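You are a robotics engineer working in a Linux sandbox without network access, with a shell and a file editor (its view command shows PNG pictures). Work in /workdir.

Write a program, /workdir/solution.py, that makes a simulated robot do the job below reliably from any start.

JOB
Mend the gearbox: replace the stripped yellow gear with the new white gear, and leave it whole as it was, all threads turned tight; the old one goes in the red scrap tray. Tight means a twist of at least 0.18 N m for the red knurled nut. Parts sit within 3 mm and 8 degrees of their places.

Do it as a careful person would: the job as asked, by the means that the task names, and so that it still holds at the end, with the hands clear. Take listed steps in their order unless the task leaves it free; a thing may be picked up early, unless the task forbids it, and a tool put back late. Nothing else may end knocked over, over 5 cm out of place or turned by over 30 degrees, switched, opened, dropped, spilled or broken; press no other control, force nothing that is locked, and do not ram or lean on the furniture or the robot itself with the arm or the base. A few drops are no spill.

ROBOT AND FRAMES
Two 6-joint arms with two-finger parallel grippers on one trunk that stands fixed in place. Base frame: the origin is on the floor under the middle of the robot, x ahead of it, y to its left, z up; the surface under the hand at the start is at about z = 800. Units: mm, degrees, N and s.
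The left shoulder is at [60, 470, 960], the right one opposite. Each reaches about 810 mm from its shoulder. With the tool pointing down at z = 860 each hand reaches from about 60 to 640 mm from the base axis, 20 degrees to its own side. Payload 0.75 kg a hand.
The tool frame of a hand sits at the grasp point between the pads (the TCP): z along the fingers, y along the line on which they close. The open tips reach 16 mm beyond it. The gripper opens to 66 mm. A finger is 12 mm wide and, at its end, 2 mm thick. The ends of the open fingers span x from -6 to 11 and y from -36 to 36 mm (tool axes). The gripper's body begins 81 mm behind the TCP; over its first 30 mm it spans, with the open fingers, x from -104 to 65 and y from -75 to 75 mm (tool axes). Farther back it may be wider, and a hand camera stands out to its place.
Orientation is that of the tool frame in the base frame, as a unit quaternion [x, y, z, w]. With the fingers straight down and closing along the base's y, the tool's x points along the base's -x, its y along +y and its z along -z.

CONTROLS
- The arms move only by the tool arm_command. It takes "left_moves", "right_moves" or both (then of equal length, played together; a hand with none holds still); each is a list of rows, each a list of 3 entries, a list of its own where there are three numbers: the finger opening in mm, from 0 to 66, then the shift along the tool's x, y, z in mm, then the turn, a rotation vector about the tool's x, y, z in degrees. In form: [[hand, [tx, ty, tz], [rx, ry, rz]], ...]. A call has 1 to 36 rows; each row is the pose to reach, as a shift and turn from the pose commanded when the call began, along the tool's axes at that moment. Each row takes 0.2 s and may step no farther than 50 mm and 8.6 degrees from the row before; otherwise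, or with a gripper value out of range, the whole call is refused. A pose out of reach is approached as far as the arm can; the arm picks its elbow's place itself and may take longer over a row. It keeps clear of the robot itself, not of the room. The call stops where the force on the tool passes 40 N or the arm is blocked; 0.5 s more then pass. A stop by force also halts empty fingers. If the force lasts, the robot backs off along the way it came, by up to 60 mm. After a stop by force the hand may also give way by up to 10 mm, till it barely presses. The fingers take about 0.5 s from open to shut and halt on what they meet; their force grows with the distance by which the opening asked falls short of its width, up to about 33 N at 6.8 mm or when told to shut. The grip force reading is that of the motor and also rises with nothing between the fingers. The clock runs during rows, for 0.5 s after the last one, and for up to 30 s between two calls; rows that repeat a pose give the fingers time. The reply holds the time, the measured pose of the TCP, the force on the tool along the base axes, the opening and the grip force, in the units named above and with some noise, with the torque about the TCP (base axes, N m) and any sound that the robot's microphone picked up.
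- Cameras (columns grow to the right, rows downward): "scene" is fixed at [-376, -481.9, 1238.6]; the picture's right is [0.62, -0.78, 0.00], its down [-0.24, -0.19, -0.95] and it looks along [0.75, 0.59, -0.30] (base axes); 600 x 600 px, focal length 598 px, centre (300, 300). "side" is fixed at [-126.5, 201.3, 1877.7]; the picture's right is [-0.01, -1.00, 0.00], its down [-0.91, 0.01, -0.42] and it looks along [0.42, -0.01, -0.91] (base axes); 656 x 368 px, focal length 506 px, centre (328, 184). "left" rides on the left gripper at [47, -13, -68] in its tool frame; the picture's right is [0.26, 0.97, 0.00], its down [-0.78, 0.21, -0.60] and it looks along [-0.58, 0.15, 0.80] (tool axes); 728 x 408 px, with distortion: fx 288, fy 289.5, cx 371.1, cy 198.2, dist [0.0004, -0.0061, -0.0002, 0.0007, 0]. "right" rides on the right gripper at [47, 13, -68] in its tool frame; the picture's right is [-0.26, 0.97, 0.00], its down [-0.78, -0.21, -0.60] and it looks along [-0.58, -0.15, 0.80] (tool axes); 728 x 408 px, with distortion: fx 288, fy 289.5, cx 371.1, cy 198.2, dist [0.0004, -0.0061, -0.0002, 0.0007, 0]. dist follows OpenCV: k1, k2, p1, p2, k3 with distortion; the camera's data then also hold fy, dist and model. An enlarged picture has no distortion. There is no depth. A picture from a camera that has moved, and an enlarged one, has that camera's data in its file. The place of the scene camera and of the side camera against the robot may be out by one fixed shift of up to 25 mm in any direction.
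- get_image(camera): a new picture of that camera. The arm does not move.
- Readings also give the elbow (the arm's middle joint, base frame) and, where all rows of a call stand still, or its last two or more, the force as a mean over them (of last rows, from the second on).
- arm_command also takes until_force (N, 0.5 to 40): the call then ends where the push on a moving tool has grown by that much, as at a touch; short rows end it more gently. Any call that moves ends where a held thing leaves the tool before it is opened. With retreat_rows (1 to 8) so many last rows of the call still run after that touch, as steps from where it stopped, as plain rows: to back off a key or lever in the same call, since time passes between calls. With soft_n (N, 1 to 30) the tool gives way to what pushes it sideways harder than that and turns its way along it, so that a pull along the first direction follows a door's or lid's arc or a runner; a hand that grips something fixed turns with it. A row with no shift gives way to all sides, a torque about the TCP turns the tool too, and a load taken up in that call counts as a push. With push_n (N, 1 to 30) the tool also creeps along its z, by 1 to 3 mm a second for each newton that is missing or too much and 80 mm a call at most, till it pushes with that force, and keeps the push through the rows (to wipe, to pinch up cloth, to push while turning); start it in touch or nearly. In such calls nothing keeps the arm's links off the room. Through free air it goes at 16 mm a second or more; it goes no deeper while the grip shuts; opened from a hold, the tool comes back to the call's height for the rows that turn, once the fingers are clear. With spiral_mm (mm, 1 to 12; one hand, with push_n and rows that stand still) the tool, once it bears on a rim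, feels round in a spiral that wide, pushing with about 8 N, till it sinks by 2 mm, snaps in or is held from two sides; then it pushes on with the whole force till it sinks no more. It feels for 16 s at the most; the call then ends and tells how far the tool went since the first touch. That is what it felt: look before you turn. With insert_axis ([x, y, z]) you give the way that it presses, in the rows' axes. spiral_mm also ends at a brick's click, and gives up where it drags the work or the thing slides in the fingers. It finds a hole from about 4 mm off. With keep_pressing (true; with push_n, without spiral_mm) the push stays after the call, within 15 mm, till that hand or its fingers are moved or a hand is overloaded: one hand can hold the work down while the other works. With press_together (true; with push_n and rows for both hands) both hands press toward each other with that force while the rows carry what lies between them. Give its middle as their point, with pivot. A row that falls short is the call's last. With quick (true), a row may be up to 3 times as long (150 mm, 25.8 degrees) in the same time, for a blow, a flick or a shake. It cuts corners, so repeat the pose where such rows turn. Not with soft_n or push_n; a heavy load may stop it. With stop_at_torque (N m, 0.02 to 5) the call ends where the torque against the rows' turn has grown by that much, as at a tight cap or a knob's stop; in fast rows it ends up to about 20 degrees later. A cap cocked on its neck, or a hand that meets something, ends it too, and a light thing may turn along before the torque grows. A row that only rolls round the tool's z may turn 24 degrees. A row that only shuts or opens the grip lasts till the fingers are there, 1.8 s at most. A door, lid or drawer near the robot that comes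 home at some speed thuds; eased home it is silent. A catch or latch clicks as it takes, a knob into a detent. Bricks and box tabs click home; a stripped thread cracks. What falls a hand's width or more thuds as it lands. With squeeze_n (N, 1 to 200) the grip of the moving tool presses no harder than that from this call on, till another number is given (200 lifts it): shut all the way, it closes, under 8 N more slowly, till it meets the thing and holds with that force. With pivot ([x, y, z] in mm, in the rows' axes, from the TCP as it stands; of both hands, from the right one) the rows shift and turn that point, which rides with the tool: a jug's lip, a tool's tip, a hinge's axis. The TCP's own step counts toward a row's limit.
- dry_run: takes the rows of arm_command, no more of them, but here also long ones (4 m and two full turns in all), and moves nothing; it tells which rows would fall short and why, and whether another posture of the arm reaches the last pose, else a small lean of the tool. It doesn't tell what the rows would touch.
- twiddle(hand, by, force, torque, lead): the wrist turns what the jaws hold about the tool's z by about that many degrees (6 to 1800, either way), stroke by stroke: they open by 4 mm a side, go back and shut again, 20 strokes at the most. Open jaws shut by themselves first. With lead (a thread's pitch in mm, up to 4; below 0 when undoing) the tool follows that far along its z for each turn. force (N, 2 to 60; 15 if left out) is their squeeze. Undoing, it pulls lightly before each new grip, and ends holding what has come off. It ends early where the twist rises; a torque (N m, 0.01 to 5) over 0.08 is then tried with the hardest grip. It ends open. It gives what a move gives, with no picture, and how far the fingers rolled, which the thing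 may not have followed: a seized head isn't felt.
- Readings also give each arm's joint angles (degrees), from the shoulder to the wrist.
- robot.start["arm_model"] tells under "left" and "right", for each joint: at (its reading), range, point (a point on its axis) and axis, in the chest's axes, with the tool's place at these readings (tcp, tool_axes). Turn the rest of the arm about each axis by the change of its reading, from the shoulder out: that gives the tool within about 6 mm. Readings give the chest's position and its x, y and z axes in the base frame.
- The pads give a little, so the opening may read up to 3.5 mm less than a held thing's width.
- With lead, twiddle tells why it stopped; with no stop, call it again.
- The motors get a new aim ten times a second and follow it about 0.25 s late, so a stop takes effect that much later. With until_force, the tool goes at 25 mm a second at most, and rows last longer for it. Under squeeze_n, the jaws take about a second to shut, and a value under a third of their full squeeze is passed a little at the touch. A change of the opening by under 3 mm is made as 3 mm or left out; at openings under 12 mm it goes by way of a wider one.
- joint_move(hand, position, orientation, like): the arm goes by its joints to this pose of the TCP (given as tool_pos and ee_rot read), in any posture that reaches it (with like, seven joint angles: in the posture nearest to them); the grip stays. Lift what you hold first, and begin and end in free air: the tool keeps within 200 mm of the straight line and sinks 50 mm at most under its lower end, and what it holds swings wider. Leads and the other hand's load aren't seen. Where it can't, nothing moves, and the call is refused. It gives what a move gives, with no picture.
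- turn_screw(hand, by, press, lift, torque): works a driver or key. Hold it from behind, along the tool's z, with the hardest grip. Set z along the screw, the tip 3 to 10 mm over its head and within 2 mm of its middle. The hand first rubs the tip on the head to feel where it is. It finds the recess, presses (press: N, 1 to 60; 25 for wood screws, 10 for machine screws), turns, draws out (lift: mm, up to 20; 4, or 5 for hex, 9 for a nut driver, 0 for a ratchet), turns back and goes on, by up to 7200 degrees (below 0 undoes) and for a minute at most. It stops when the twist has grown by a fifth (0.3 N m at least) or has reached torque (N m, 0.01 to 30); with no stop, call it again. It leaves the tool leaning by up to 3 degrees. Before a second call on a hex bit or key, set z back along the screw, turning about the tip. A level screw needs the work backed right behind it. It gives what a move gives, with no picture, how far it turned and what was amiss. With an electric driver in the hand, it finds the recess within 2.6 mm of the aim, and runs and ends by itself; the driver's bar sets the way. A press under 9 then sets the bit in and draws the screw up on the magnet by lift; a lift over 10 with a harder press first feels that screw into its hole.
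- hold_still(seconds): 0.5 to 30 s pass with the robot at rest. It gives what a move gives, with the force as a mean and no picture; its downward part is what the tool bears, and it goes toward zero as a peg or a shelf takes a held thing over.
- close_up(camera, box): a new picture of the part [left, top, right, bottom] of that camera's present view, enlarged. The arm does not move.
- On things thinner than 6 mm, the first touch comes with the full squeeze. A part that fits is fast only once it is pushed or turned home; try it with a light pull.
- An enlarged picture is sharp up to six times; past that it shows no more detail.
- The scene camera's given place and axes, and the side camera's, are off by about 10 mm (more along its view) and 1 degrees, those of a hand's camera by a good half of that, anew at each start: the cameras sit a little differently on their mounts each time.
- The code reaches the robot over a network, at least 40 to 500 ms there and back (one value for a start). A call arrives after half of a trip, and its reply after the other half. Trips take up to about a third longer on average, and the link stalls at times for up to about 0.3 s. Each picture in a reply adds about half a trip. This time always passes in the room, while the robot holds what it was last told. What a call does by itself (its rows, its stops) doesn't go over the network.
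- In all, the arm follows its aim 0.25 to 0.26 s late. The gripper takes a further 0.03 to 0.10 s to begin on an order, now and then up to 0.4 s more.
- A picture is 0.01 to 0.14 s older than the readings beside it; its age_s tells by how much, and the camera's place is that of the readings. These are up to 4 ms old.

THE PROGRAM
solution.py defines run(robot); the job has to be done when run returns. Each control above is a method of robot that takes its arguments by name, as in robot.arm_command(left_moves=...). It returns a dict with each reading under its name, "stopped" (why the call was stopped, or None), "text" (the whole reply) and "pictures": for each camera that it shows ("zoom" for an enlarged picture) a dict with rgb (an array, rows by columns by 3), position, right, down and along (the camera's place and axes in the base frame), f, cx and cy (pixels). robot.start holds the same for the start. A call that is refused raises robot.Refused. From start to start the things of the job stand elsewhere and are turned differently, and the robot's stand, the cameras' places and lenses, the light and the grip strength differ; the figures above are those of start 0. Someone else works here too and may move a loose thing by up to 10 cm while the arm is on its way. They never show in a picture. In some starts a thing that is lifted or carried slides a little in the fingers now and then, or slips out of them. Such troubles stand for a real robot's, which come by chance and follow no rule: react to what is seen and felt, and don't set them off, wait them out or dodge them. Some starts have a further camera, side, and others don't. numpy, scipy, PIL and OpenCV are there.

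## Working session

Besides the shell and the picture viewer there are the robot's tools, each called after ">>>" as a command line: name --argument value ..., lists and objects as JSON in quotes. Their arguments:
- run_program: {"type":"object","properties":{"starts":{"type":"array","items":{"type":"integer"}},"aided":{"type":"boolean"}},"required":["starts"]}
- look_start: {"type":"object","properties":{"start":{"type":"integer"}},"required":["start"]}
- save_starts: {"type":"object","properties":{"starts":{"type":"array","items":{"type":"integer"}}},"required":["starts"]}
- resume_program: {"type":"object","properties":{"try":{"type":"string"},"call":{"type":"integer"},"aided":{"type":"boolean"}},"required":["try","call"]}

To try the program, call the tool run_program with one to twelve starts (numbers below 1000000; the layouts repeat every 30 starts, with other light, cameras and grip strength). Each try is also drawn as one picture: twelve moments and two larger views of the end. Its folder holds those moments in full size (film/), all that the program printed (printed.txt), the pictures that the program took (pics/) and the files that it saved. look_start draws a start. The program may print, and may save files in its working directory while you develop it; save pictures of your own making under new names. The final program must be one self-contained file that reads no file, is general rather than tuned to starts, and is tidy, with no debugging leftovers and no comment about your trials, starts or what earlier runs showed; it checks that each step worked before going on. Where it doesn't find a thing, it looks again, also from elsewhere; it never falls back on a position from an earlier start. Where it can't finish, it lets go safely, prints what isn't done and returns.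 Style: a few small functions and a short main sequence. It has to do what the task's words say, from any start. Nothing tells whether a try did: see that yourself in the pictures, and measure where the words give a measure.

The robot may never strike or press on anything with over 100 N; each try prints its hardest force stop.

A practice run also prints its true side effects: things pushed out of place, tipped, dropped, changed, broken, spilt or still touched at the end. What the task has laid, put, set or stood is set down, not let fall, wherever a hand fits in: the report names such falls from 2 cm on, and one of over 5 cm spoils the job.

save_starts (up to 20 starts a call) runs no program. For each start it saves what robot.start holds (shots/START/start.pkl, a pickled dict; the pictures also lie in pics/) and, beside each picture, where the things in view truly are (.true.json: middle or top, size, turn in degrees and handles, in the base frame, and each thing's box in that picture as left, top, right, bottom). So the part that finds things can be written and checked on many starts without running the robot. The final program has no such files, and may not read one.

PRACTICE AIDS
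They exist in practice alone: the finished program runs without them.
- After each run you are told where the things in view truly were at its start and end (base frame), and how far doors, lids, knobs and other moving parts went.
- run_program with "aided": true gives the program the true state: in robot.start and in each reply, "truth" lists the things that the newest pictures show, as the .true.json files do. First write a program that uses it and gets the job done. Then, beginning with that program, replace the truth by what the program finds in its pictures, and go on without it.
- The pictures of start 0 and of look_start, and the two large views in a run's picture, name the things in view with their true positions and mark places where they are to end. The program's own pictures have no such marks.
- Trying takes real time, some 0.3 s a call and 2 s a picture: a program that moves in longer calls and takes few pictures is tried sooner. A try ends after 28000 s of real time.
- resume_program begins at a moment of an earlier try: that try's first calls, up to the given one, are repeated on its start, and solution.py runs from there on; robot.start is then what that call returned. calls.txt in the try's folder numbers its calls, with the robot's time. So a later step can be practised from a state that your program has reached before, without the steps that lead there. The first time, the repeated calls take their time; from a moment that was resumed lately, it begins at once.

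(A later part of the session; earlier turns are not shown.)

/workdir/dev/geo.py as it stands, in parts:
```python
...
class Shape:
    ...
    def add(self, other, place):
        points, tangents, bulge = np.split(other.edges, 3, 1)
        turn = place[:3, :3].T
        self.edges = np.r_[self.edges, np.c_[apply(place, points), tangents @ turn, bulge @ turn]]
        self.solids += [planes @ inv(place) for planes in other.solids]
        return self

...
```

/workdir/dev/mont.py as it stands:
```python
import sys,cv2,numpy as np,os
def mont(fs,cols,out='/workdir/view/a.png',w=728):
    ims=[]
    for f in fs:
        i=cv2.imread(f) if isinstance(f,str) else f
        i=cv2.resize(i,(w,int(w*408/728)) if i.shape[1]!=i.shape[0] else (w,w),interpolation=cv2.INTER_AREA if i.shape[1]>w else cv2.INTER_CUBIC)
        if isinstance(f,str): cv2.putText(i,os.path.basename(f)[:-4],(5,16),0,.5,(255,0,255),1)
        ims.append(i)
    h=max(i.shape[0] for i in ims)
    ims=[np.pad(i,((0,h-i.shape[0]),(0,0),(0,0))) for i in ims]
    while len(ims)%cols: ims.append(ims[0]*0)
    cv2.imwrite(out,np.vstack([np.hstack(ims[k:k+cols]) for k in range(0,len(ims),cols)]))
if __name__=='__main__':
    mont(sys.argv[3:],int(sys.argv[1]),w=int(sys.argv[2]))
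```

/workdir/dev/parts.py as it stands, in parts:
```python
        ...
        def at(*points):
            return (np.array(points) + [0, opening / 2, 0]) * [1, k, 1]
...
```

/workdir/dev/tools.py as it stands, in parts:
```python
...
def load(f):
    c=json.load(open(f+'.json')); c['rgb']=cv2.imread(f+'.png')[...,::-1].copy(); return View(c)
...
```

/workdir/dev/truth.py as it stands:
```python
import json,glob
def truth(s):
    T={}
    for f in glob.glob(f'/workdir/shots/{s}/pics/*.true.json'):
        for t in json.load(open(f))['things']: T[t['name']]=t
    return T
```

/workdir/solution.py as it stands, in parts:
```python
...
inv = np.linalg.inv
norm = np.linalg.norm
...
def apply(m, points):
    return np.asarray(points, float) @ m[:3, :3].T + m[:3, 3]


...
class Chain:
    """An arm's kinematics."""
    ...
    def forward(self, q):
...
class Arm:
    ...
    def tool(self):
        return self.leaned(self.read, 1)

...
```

View /workdir/view/a.png

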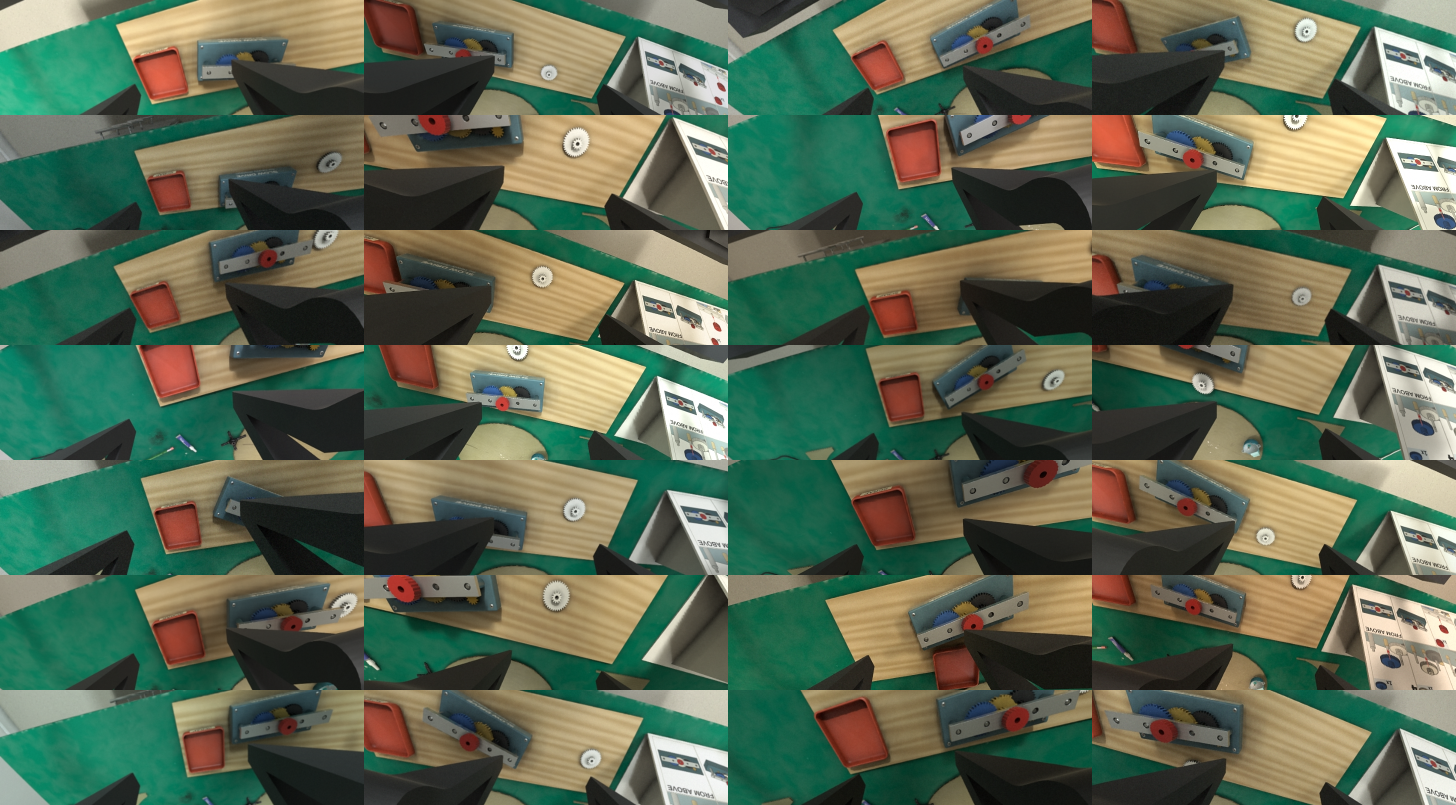

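```bash
cd /workdir/dev; cat > c2.py <<'E'
from tools import *
from truth import truth
T=truth(0); print({n:(t['centre'],t['size']) for n,t in T.items() if 'leaf' in n or 'lamp' in n})
def chroma(rgb):
    l=np.log(cv2.GaussianBlur(rgb.astype(np.float32),(0,0),1)+6); return np.dstack([l[...,0]-l[...,1],l[...,2]-l[...,1]]),l.mean(2)
im=np.zeros((2,700,700,3)); W=[]
for s in range(30):
    for side in ('left','right'):
        rgb=cv2.imread(f'/workdir/shots/{s}/pics/000_{side}.png')[:130,:,::-1]; c,l=chroma(rgb); ok=l>3.6
        wood=ok&(c[...,0]>.05)&(c[...,0]<.4)&(c[...,1]<-.2)&(c[...,1]>-.7); w=np.median(c[wood],0); mat=np.median(c[ok&(c[...,0]<-.5)],0)
        t={x['name']:x for x in json.load(open(f'/workdir/shots/{s}/pics/000_{side}.true.json'))['things']}; g=[np.nan]*3
        if 'white gear' in t:
            a,b,cc,d=t['white gear']['box']
            if b>0 and d<130:
                sl=np.s_[int(b*.7+d*.3):int(b*.3+d*.7),int(a*.7+cc*.3):int(a*.3+cc*.7)]; g=[*np.median(c[sl].reshape(-1,2),0),np.median(l[sl])]
        W.append([*w,np.median(l[wood]),*mat,*g])
        for k,cc in enumerate((c,c-w+[.18,-.38])):
            p=np.int32(cc[ok]*[250,-250]+350).clip(0,699); np.add.at(im[k],(p[:,1],p[:,0]),1)
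W=np.array(W); print(np.nanmin(W,0),np.nanmedian(W,0),np.nanmax(W,0),sep='\n'); d=W[:,5:8]-W[:,:3]; print(np.nanmin(d,0),np.nanmax(d,0))
o=np.hstack([(np.log1p(i)*40).clip(0,255).astype(np.uint8) for i in im])
for k in np.arange(-1.2,1.3,.2):
    p=int(350+250*k); o[p,::6]=(0,255,255) if abs(k)<.01 else (0,90,90); o[::6,p]=o[::6,p+700]=(0,255,255) if abs(k)<.01 else (0,90,90)
cv2.imwrite('/workdir/view/a.png',o[50:600])
E
python3 c2.py
```

```text
{}Traceback (most recent call last):
  File "/workdir/dev/c2.py", line 13, in <module>
    a,b,cc,d=t['white gear']['box']
             ~~~~~~~~~~~~~~~^^^^^^^
KeyError: 'box'
```

View /workdir/view/a.png

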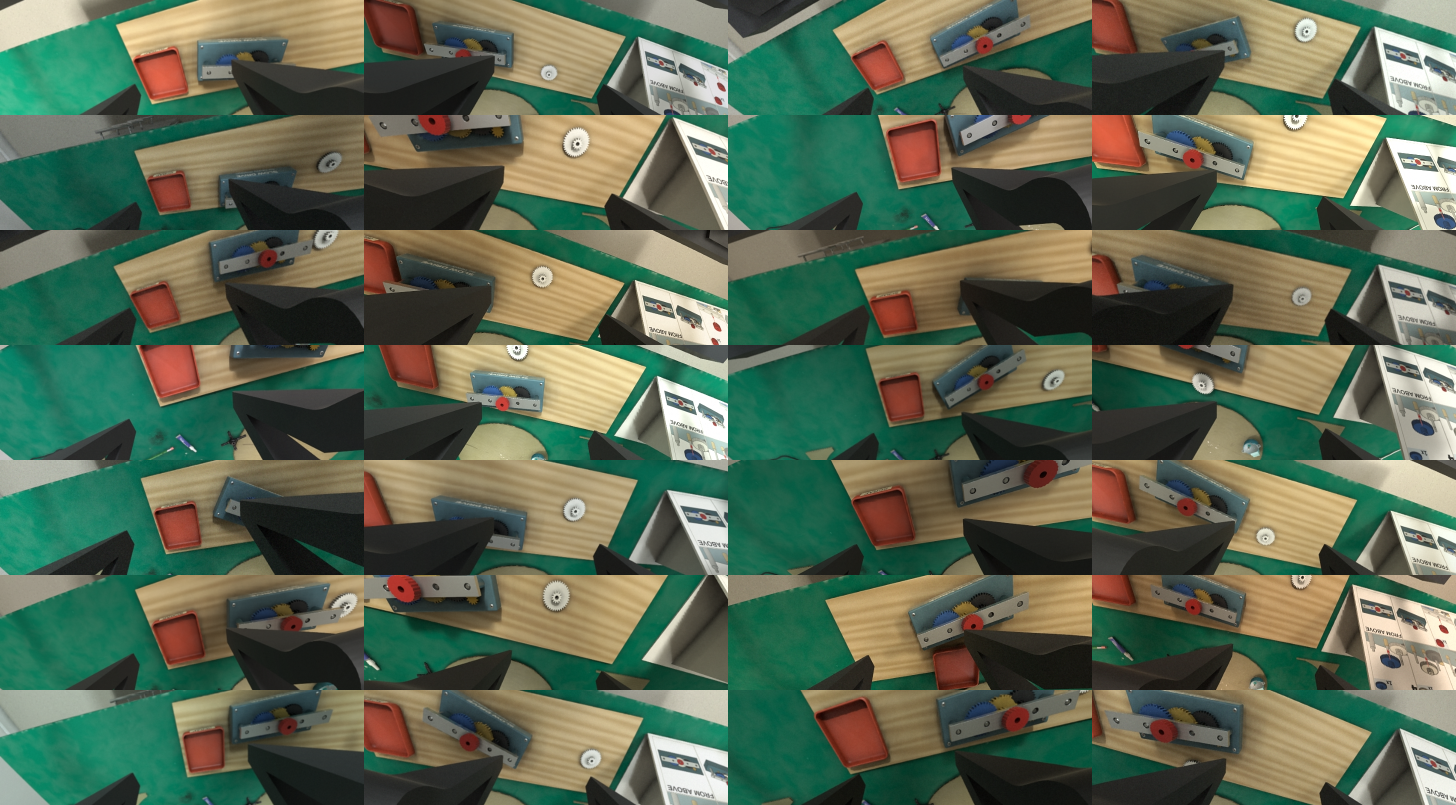

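```bash
cd /workdir/dev; sed -i "s/if 'white gear' in t:/if 'box' in t.get('white gear',{}):/; s/^T=truth(0); print.*/print({n:(t['centre'],t['size'],truth(s)['plywood work board']['centre']) for s in range(30) for n,t in truth(s).items() if 'leaf' in n or 'lamp' in n})/" c2.py; python3 c2.py
```

```text
{'gearbox leaflet': ([334.0, 492.0, 933.0], [420.0, 193.0, 265.0], [331.0, -110.0, 804.0])}
[ 0.06 -0.41  4.66 -1.41 -0.35 -0.05 -0.13  4.64]
[ 0.13 -0.32  4.92 -1.29 -0.27  0.01 -0.07  5.23]
[ 0.23 -0.26  5.28 -1.04 -0.2   0.08 -0.02  5.45]
[-0.15  0.23 -0.07] [-0.12  0.27  0.63]
```

View /workdir/view/a.png

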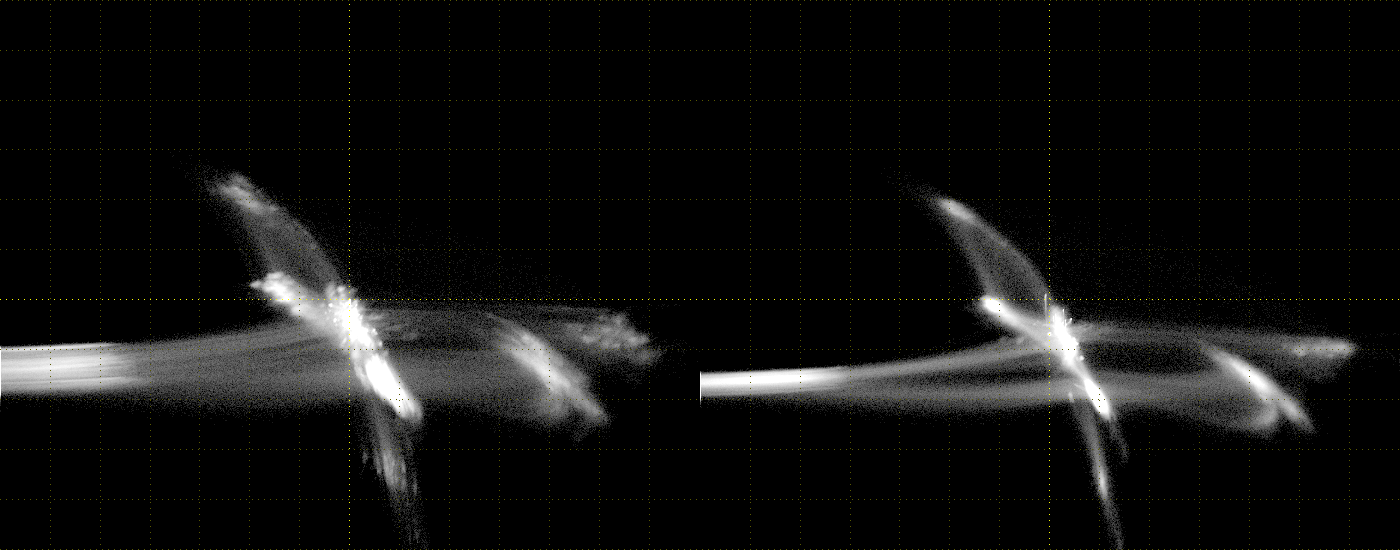

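```bash
cd /workdir
python3 - <<'E'
import pickle,sys
sys.path.insert(0,'/workdir'); sys.path.insert(0,'/workdir/dev')
from solution import *
from truth import truth
d=pickle.load(open('shots/0/start.pkl','rb')); c=Chain(d['arm_model']['right'],d['chest position'])
print(c.points,c.tool[:3,3],apply(inv(c.tool),c.points[3:]))
L=-apply(inv(c.tool),c.points[4])[2]
for j2 in (2,6,10,15,20,25,30,40,60,100,130,150):
    q=c.home.copy(); q[2]=j2; m=c.forward(q)[0]; print(j2,round(norm(apply(m,(0,0,-L))-c.points[1]),1),end='; ')
print(set(truth(s)['plywood work board']['centre'][2] for s in range(30)), [truth(s)['red scrap tray']['size'] for s in (0,5)])
print({k:np.ptp([pickle.load(open(f'shots/{s}/start.pkl','rb'))['chest position'][k] for s in range(30)]) for k in range(3)})
E
python3 dev/mont.py 2 728 runs/013_start0/pics/149_right.png runs/013_start0/pics/126_right.png
```

```text
[[  59.8 -469.9  912. ]
 [  59.8 -469.9  960. ]
 [ 126.5 -389.1 1247.3]
 [ 253.8 -234.9 1252.4]
 [ 317.5 -157.8 1254.9]
 [ 316.1 -159.3 1150.2]] [ 314.9 -160.6 1055.2] [[  63.92  -76.77 -195.35]
 [  -0.04    0.03 -199.74]
 [   0.02   -0.02  -95.02]]
2 603.9; 6 605.2; 10 605.8; 15 605.5; 20 604.0; 25 601.4; 30 597.7; 40 586.8; 60 551.8; 100 432.9; 130 308.5; 150 213.3; {804.0} [[100.0, 110.0, 22.0], [100.0, 110.0, 22.0]]
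{0: np.float64(0.5), 1: np.float64(0.5), 2: np.float64(0.3000000000000682)}
```

View /workdir/view/a.png

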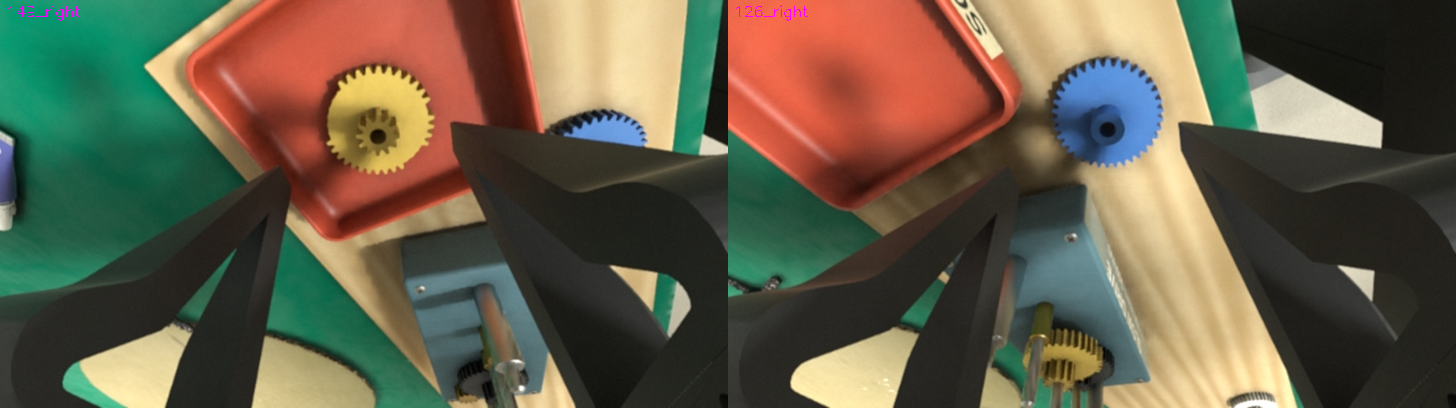

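```bash
cd /workdir && ls; wc dev/*.py
```

```text
dev
mk.sh
pics
runs
shots
solution.py
start0
view
   29   117  1998 dev/a1.py
   14    63   948 dev/a2.py
   10    58   787 dev/a3.py
  134   676  5744 dev/arm.py
    6    16   293 dev/b1.py
   26    92  1718 dev/b2.py
    9    18   397 dev/b3.py
   24    75  1471 dev/b4.py
   13    52   941 dev/b5.py
    7    25   324 dev/c1.py
   23    99  1680 dev/c2.py
   25    68  1527 dev/cam.py
  111   383  7340 dev/exp.py
   64   248  3751 dev/exp1.py
   82   279  5699 dev/exp3.py
  248  1447 10894 dev/geo.py
   23    53   964 dev/kin.py
   16    63  1057 dev/lay.py
   20    37   985 dev/m0.py
   53   132  2763 dev/m1.py
   25    63  1669 dev/m2.py
   51   177  2860 dev/m3.py
    8    19   305 dev/m3f.py
   25    78  1400 dev/m4.py
   14    50   745 dev/mont.py
   98   462  3340 dev/parts.py
   50   163  2833 dev/tools.py
    6    16   179 dev/truth.py
 1214  5029 64612 total
```

```bash
cd /workdir && cat dev/geo.py dev/parts.py
```

```text
import cv2
import numpy as np
from scipy.spatial import ConvexHull
from scipy.spatial.transform import Rotation

inv = np.linalg.inv
norm = np.linalg.norm


# ---------------------------------------------------------------- poses (4 x 4 matrices; mm, degrees)

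def pose(shift=(0, 0, 0), turn=(0, 0, 0)):
    m = np.eye(4)
    m[:3, :3], m[:3, 3] = Rotation.from_rotvec(turn, degrees=True).as_matrix(), shift
    return m


def flat(x, y, z, yaw=0.0):
    return pose((x, y, z), (0, 0, yaw))


def from_axes(axes, shift):
    return pose(shift, Rotation.from_matrix(np.transpose(axes)).as_rotvec(degrees=True))


def turn_of(m):
    return Rotation.from_matrix(m[:3, :3]).as_rotvec(degrees=True)


def yaw_of(m):
    return np.degrees(np.arctan2(m[1, 0], m[0, 0]))


def tilt_of(m):
    return np.degrees(np.arccos(np.clip(m[2, 2], -1, 1)))


def wrap(angle, period=360.0):
    return (angle + period / 2) % period - period / 2


def apply(m, points):
    return np.asarray(points, float) @ m[:3, :3].T + m[:3, 3]


def unit(v):
    return v / (norm(v, axis=-1, keepdims=True) + 1e-9)


def circle(radius, z, x=0.0, y=0.0, n=24):
    a = np.arange(n) * 2 * np.pi / n
    return np.c_[x + radius * np.cos(a), y + radius * np.sin(a), np.full(n, z)]


def corners(xs, ys, zs):
    return np.array([(x, y, z) for x in xs for y in ys for z in zs], float)


# ---------------------------------------------------------------- shapes

class Shape:
    """Edge samples to look for, and convex solids that hide what lies behind them."""

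    def __init__(self):
        self.edges = np.zeros((0, 9))       # point, tangent, outward radius of a rounded edge
        self.solids = []

    def line(self, a, b, bulge=(0, 0, 0), step=2.0):
        a, b = np.array(a, float), np.array(b, float)
        n = max(1, round(norm(b - a) / step))
        points = a + (np.arange(n)[:, None] + 0.5) / n * (b - a)
        self.edges = np.r_[self.edges, np.c_[points, np.tile(np.r_[unit(b - a), bulge], (n, 1))]]

    def loop(self, points, step=2.0):
        for a, b in zip(points, np.roll(points, -1, 0)):
            self.line(a, b, step=step)

    def solid(self, points):
        self.solids.append(ConvexHull(points).equations)

    def drum(self, radius, z0, z1, x=0.0, y=0.0):
        self.solid(np.r_[circle(radius, z0, x, y, 16), circle(radius, z1, x, y, 16)])

    def rod(self, radius, z0, z1, x=0.0, y=0.0, step=1.5):
        self.line((x, y, z0), (x, y, z1), (0, 0, radius), step)
        self.line((x, y, z0), (x, y, z1), (0, 0, -radius), step)
        self.drum(radius, z0, z1, x, y)

    def add(self, other, place):
        points, tangents, bulge = np.split(other.edges, 3, 1)
        turn = place[:3, :3].T
        self.edges = np.r_[self.edges, np.c_[apply(place, points), tangents @ turn, bulge @ turn]]
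        self.solids += [planes @ inv(place) for planes in other.solids]
        return self

    def outline(self, eye):
        """Where the edges lie as seen from the eye, and which show: a rounded edge does only as a silhouette."""
        points, tangents, bulge = np.split(self.edges, 3, 1)
        side = np.cross(tangents, unit(points - eye))
        radius = norm(bulge, axis=1)
        facing = np.sum((unit(side) + tangents) * unit(bulge), 1)
        shows = (norm(side, axis=1) > 0.25) & ((radius == 0) | (np.abs(facing) > 0.72))
        return points + unit(side) * (np.sign(facing) * radius)[:, None], tangents, shows

    def hides(self, points, eye, margin):
        hidden = np.zeros(len(points), bool)
        for planes in self.solids:
            start = points @ planes[:, :3].T + planes[:, 3] - margin
            rate = (eye - points) @ planes[:, :3].T
            t = -start / np.where(np.abs(rate) < 1e-9, 1e-9, rate)
            hidden |= np.where(rate < 0, t, 0).max(1).clip(0) < np.where(rate >= 0, t, 1).min(1).clip(None, 1)
        return hidden


# ---------------------------------------------------------------- pictures

class View:
    """One picture with its lens."""

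    def __init__(self, picture):
        self.rgb = picture['rgb']
        self.size = np.array(self.rgb.shape[1::-1])
        self.focal = np.array([picture['f'], picture.get('fy', picture['f'])])
        self.centre = np.array([picture['cx'], picture['cy']]) - 0.5
        self.dist = np.array(picture.get('dist', np.zeros(5)), float)
        self.place = from_axes([picture[k] for k in ('right', 'down', 'along')], picture['position'])
        self.smooth = cv2.GaussianBlur(np.sqrt(self.rgb.astype(np.float32) + 8), (0, 0), 0.8)

    def project(self, points):
        xy = points[..., :2] / np.maximum(points[..., 2:], 1)
        x, y = np.moveaxis(xy.clip(-2, 2), -1, 0)
        k1, k2, p1, p2, k3 = self.dist
        r = x * x + y * y
        gain = r * (k1 + r * (k2 + r * k3))
        bend = np.stack([x * gain + 2 * p1 * x * y + p2 * (r + 2 * x * x),
                         y * gain + 2 * p2 * x * y + p1 * (r + 2 * y * y)], -1)
        return (xy + bend) * self.focal + self.centre

    def inside(self, pixels, border=3):
        return np.all((pixels > border) & (pixels < self.size - 1 - border), -1)


def sample(image, pixels):
    pixels = pixels.astype(np.float32)
    return cv2.remap(image, pixels[..., 0], pixels[..., 1], cv2.INTER_LINEAR, borderMode=cv2.BORDER_REPLICATE)


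def visible_edges(view, shape, place, others=()):
    """Edge points and tangents of a shape at `place` (camera frame) that the picture can show."""
    eye = inv(place)[:3, 3]
    points, tangents, keep = shape.outline(eye)
    seen = apply(place, points)
    keep &= view.inside(view.project(seen)) & (seen[:, 2] > 20) & ~shape.hides(points, eye, -0.35)
    for other, at, margin in others:
        keep &= ~other.hides(apply(inv(at), seen), inv(at)[:3, 3], margin)
    return points[keep], tangents[keep], keep


def image_normals(view, place, points, tangents):
    pixels = view.project(apply(place, points))
    along = unit(view.project(apply(place, points + 0.2 * tangents)) - pixels)
    return pixels, along[:, ::-1] * [1, -1]


def match_edges(view, pixels, normals, reach):
    """For each sample, the offset along its normal to the likeliest edge, and that edge's strength."""
    steps = np.arange(-np.ceil(reach) - 2, np.ceil(reach) + 2.1, 0.5)
    spots = pixels[:, None] + steps[:, None] * normals[:, None]
    along = normals[:, None, ::-1] * [1, -1]
    before, on, after = (sample(view.smooth, spots + k * along) for k in (-1, 0, 1))
    across = norm((before + on + after)[:, 2:] - (before + on + after)[:, :-2], axis=2) / 3
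    aslant = norm(after - before, axis=2)[:, 1:-1] / 2
    peak = (across[:, 1:-1] >= across[:, 2:]) & (across[:, 1:-1] > across[:, :-2])
    strength = ((across - aslant).clip(0)[:, 1:-1] * peak * view.inside(spots[:, 2:-2], 1))
    best = np.argmax(np.sqrt(strength) * np.exp(-1.5 * (steps[2:-2] / reach) ** 2), 1)
    rows = np.arange(len(best))
    a, b, c = (across[rows, best + k] for k in range(3))
    return steps[best + 2] + 0.25 * (c - a) / np.maximum(2 * b - a - c, 1e-6) * peak[rows, best], strength[rows, best]


def fit(views, shape, place, others=(), reaches=(8, 6, 4, 3, 2, 1.5), spread=(5, 3), anchor=None):
    """Move a shape till its edges lie on the pictures' edges. Returns its place and the share of edges found."""
    anchor = place if anchor is None else anchor
    prior = np.diag(np.repeat(1 / np.array(spread, float) ** 2, 3))
    share = 0.0
    for reach in reaches:
        slopes, gaps, weights = [], [], []
        for view in views:
            points, tangents, _ = visible_edges(view, shape, place, others)
            if len(points) < 5:
                continue
            pixels, normals = image_normals(view, place, points, tangents)
            gap, strength = match_edges(view, pixels, normals, reach)
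            moved = [view.project(apply(place @ pose(*np.split(d, 2)), points)) for d in np.eye(6) * 0.01]
            slopes.append(np.sum((np.array(moved) - pixels) * normals, 2).T / 0.01)
            gaps.append(gap)
            weights.append(strength / (strength + 0.15))
        if not gaps:
            return place, 0.0
        slopes, gaps, weights = np.concatenate(slopes), np.concatenate(gaps), np.concatenate(weights)
        back = inv(place) @ anchor
        step = np.zeros(6)
        for scale in np.geomspace(reach, reach / 3, 6):
            w = weights / (1 + ((gaps - slopes @ step) / scale) ** 2) ** 2 / (4 * scale ** 2)
            step = np.linalg.solve(slopes.T * w @ slopes + prior,
                                   slopes.T * w @ gaps + prior @ np.r_[back[:3, 3], turn_of(back)])
        place = place @ pose(step[:3], step[3:])
        share = np.mean((np.abs(gaps - slopes @ step) < 1.0) & (weights > 0.3))
    return place, share


def edge_maps(view, slack):
    """For eight directions: whether an edge across that direction lies within `slack` pixels."""
    blur = cv2.GaussianBlur(view.smooth, (0, 0), 0.8)
    gx, gy = (cv2.Sobel(blur, cv2.CV_32F, *d) / 8 for d in ((1, 0), (0, 1)))
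    xx, yy, xy = ((a * b).sum(2) for a, b in ((gx, gx), (gy, gy), (gx, gy)))
    size = np.sqrt(xx + yy)
    angle = np.arctan2(2 * xy, xx - yy)
    size = size ** 2 / (size ** 2 + 0.25 ** 2)
    disc = cv2.getStructuringElement(cv2.MORPH_ELLIPSE, (2 * slack + 1,) * 2)
    maps = [cv2.dilate(size * np.cos(angle - np.float32(k * np.pi / 4)).clip(0) ** 4, disc) for k in range(8)]
    return np.pad([cv2.blur(m, (slack + 1, slack + 1)) for m in maps], ((0, 0), (1, 1), (1, 1)), constant_values=0.3)


def search(view, shape, places, shifts, others=(), slack=3, keep=4):
    """The few best of all `places` moved by all `shifts` (camera frame), by the edges under their outline."""
    maps, found = edge_maps(view, slack), []
    for place in places:
        points, tangents, _ = visible_edges(view, shape, place, others)
        if len(points) < 10:
            continue
        some = np.linspace(0, len(points) - 1, min(len(points), 200)).astype(int)
        _, normals = image_normals(view, place, points[some], tangents[some])
        way = np.round(np.arctan2(normals[:, 1], normals[:, 0]) * 8 / np.pi).astype(int) % 8
        pixels = view.project(apply(place, points[some]) + shifts[:, None])
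        u, v = np.moveaxis((pixels + 1.5).clip(0, view.size + 1).astype(int), -1, 0)
        weight = 1 / np.sqrt(np.bincount(way)[way] + 5)
        score = maps[way, v, u] @ weight / weight.sum()
        for _ in range(keep):
            best = np.argmax(score)
            found.append((score[best], pose(shifts[best]) @ place))
            score[norm(pixels - pixels[best], axis=2).mean(1) < 2 * slack] = -1
    return [place for _, place in sorted(found, key=lambda f: -f[0])[:keep]]


def grid(*spans):
    """All points of a lattice; each span is (half width, step)."""
    return corners(*[np.arange(-(half // step), half // step + 1) * step for half, step in spans])


# ---------------------------------------------------------------- what the things look like

def finger_shape(opening):
    s = Shape()
    for k in (1, -1):
        def at(*points):
            return (np.array(points) + [0, opening / 2, 0]) * [1, k, 1]
        s.line(*at((8, -0.1, 15.55), (-1.26, -0.1, 15.55)), step=0.8)
        s.line(*at((-1.26, -0.1, 15.55), (-17.42, 4.32, -30)), step=1.6)
        s.line(*at((8.7, 2.13, 15), (14.84, 14.96, -15)), step=1.6)
    return s


def finger_bulk(opening):
    s = Shape()
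    for k in (1, -1):
        points = np.r_[corners((-1.3, 8.7), (0, 2), (15.5,)), corners((-12, 15), (3, 15), (-15,)),
                       corners((-20, 20), (5, 26), (-38,)), corners((-26, 27), (6, 32), (-62,))]
        s.solid((points + [0, opening / 2, 0]) * [1, k, 1])
    return s


def housing_shape():
    s = Shape()
    for k in (1, -1):
        s.line((-80, 37 * k, 30), (80, 37 * k, 30), (0, 2.12 * k, 2.12))
        s.line((82 * k, -35, 30), (82 * k, 35, 30), (2.12 * k, 0, 2.12))
        s.rod(6, 35, 71, 68 * k)
        s.loop(circle(5.9, 71.3, 68 * k), 3)
        for j in (1, -1):
            s.loop(circle(3, 33.6, 77 * k, 32 * j, 16))
            s.line((82 * k, 37 * j, 8), (82 * k, 37 * j, 28), (2.12 * k, 2.12 * j, 0))
    for x, z0, z1 in ((-68, 72, 80.5), (-30, 54, 79.5), (0, 45, 90), (30, 54, 80.5), (68, 72, 80.5)):
        s.rod(3, z0, z1 - 1.2, x)
        s.loop(circle(2.1, z1, x, 0, 12))
    s.rod(5, 35, 43, 0)
    s.rod(5, 35, 52, 30)
    s.solid(np.r_[corners((-82, 82), (-37, 37), (33,)), corners((-85, 85), (-37, 37), (2, 30)),
                  corners((-82, 82), (-40, 40), (2, 30))])
    return s


def bar_shape():
    s = Shape()
    for z in (0, 9):
        s.loop([(79, 11, z), (-79, 11, z), (-79, -11, z), (79, -11, z)])
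    for x in (-68, -30, 0, 30, 68):
        s.loop(circle(3.7, 9, x, 0, 16))
    s.solid(corners((-79, 79), (-11, 11), (0, 9)))
    return s


def cogs(n, root, tip, root_width, tip_width, z):
    r = np.array([root, tip, tip, root])
    a = np.arange(n)[:, None] * 2 * np.pi / n + np.array([-root_width, -tip_width, tip_width, root_width]) / r / 2
    return np.stack([r * np.cos(a), r * np.sin(a), np.full(a.shape, z)], -1).reshape(-1, 3)


def nut_shape():
    s = Shape()
    for z in (4, 16):
        s.loop(cogs(24, 13, 13.5, 2.63, 0.9, z))
    s.loop(circle(3.3, 16))
    s.drum(13.3, 4, 16)
    return s


def gear_shape(pinion=True):
    s = Shape()
    for z in (0, 8):
        s.loop(cogs(36, 21.25, 23.75, 2.7, 1.17, z), 1.5)
    s.loop(cogs(12, 6.22, 8.72, 2.35, 1.24, 18) if pinion else circle(6.95, 18), 1.5)
    s.loop(circle(3.3, 18))
    s.drum(23.3, 0, 7.9)
    s.drum(7.3, 8, 17.9)
    return s


def gear_bulk():
    s = Shape()
    s.drum(24.3, 0, 8.5)
    s.drum(9.2, 8, 18)
    return s


HOUSING, BAR, NUT, GEAR, HUB_GEAR, GEAR_BULK = (housing_shape(), bar_shape(), nut_shape(), gear_shape(),
                                                gear_shape(False), gear_bulk())
SEATS = {'black': flat(-30, 0, 35), 'yellow': flat(0, 0, 44), 'white': flat(0, 0, 44), 'blue': flat(30, 0, 53),
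         'bar': flat(0, 0, 72), 'nut': flat(0, 0, 81)}


def gearbox_shape(fitted):
    s = Shape().add(HOUSING, np.eye(4))
    for name in fitted:
        s.add({'bar': BAR, 'nut': NUT}.get(name, GEAR_BULK), SEATS[name])
    return s
```

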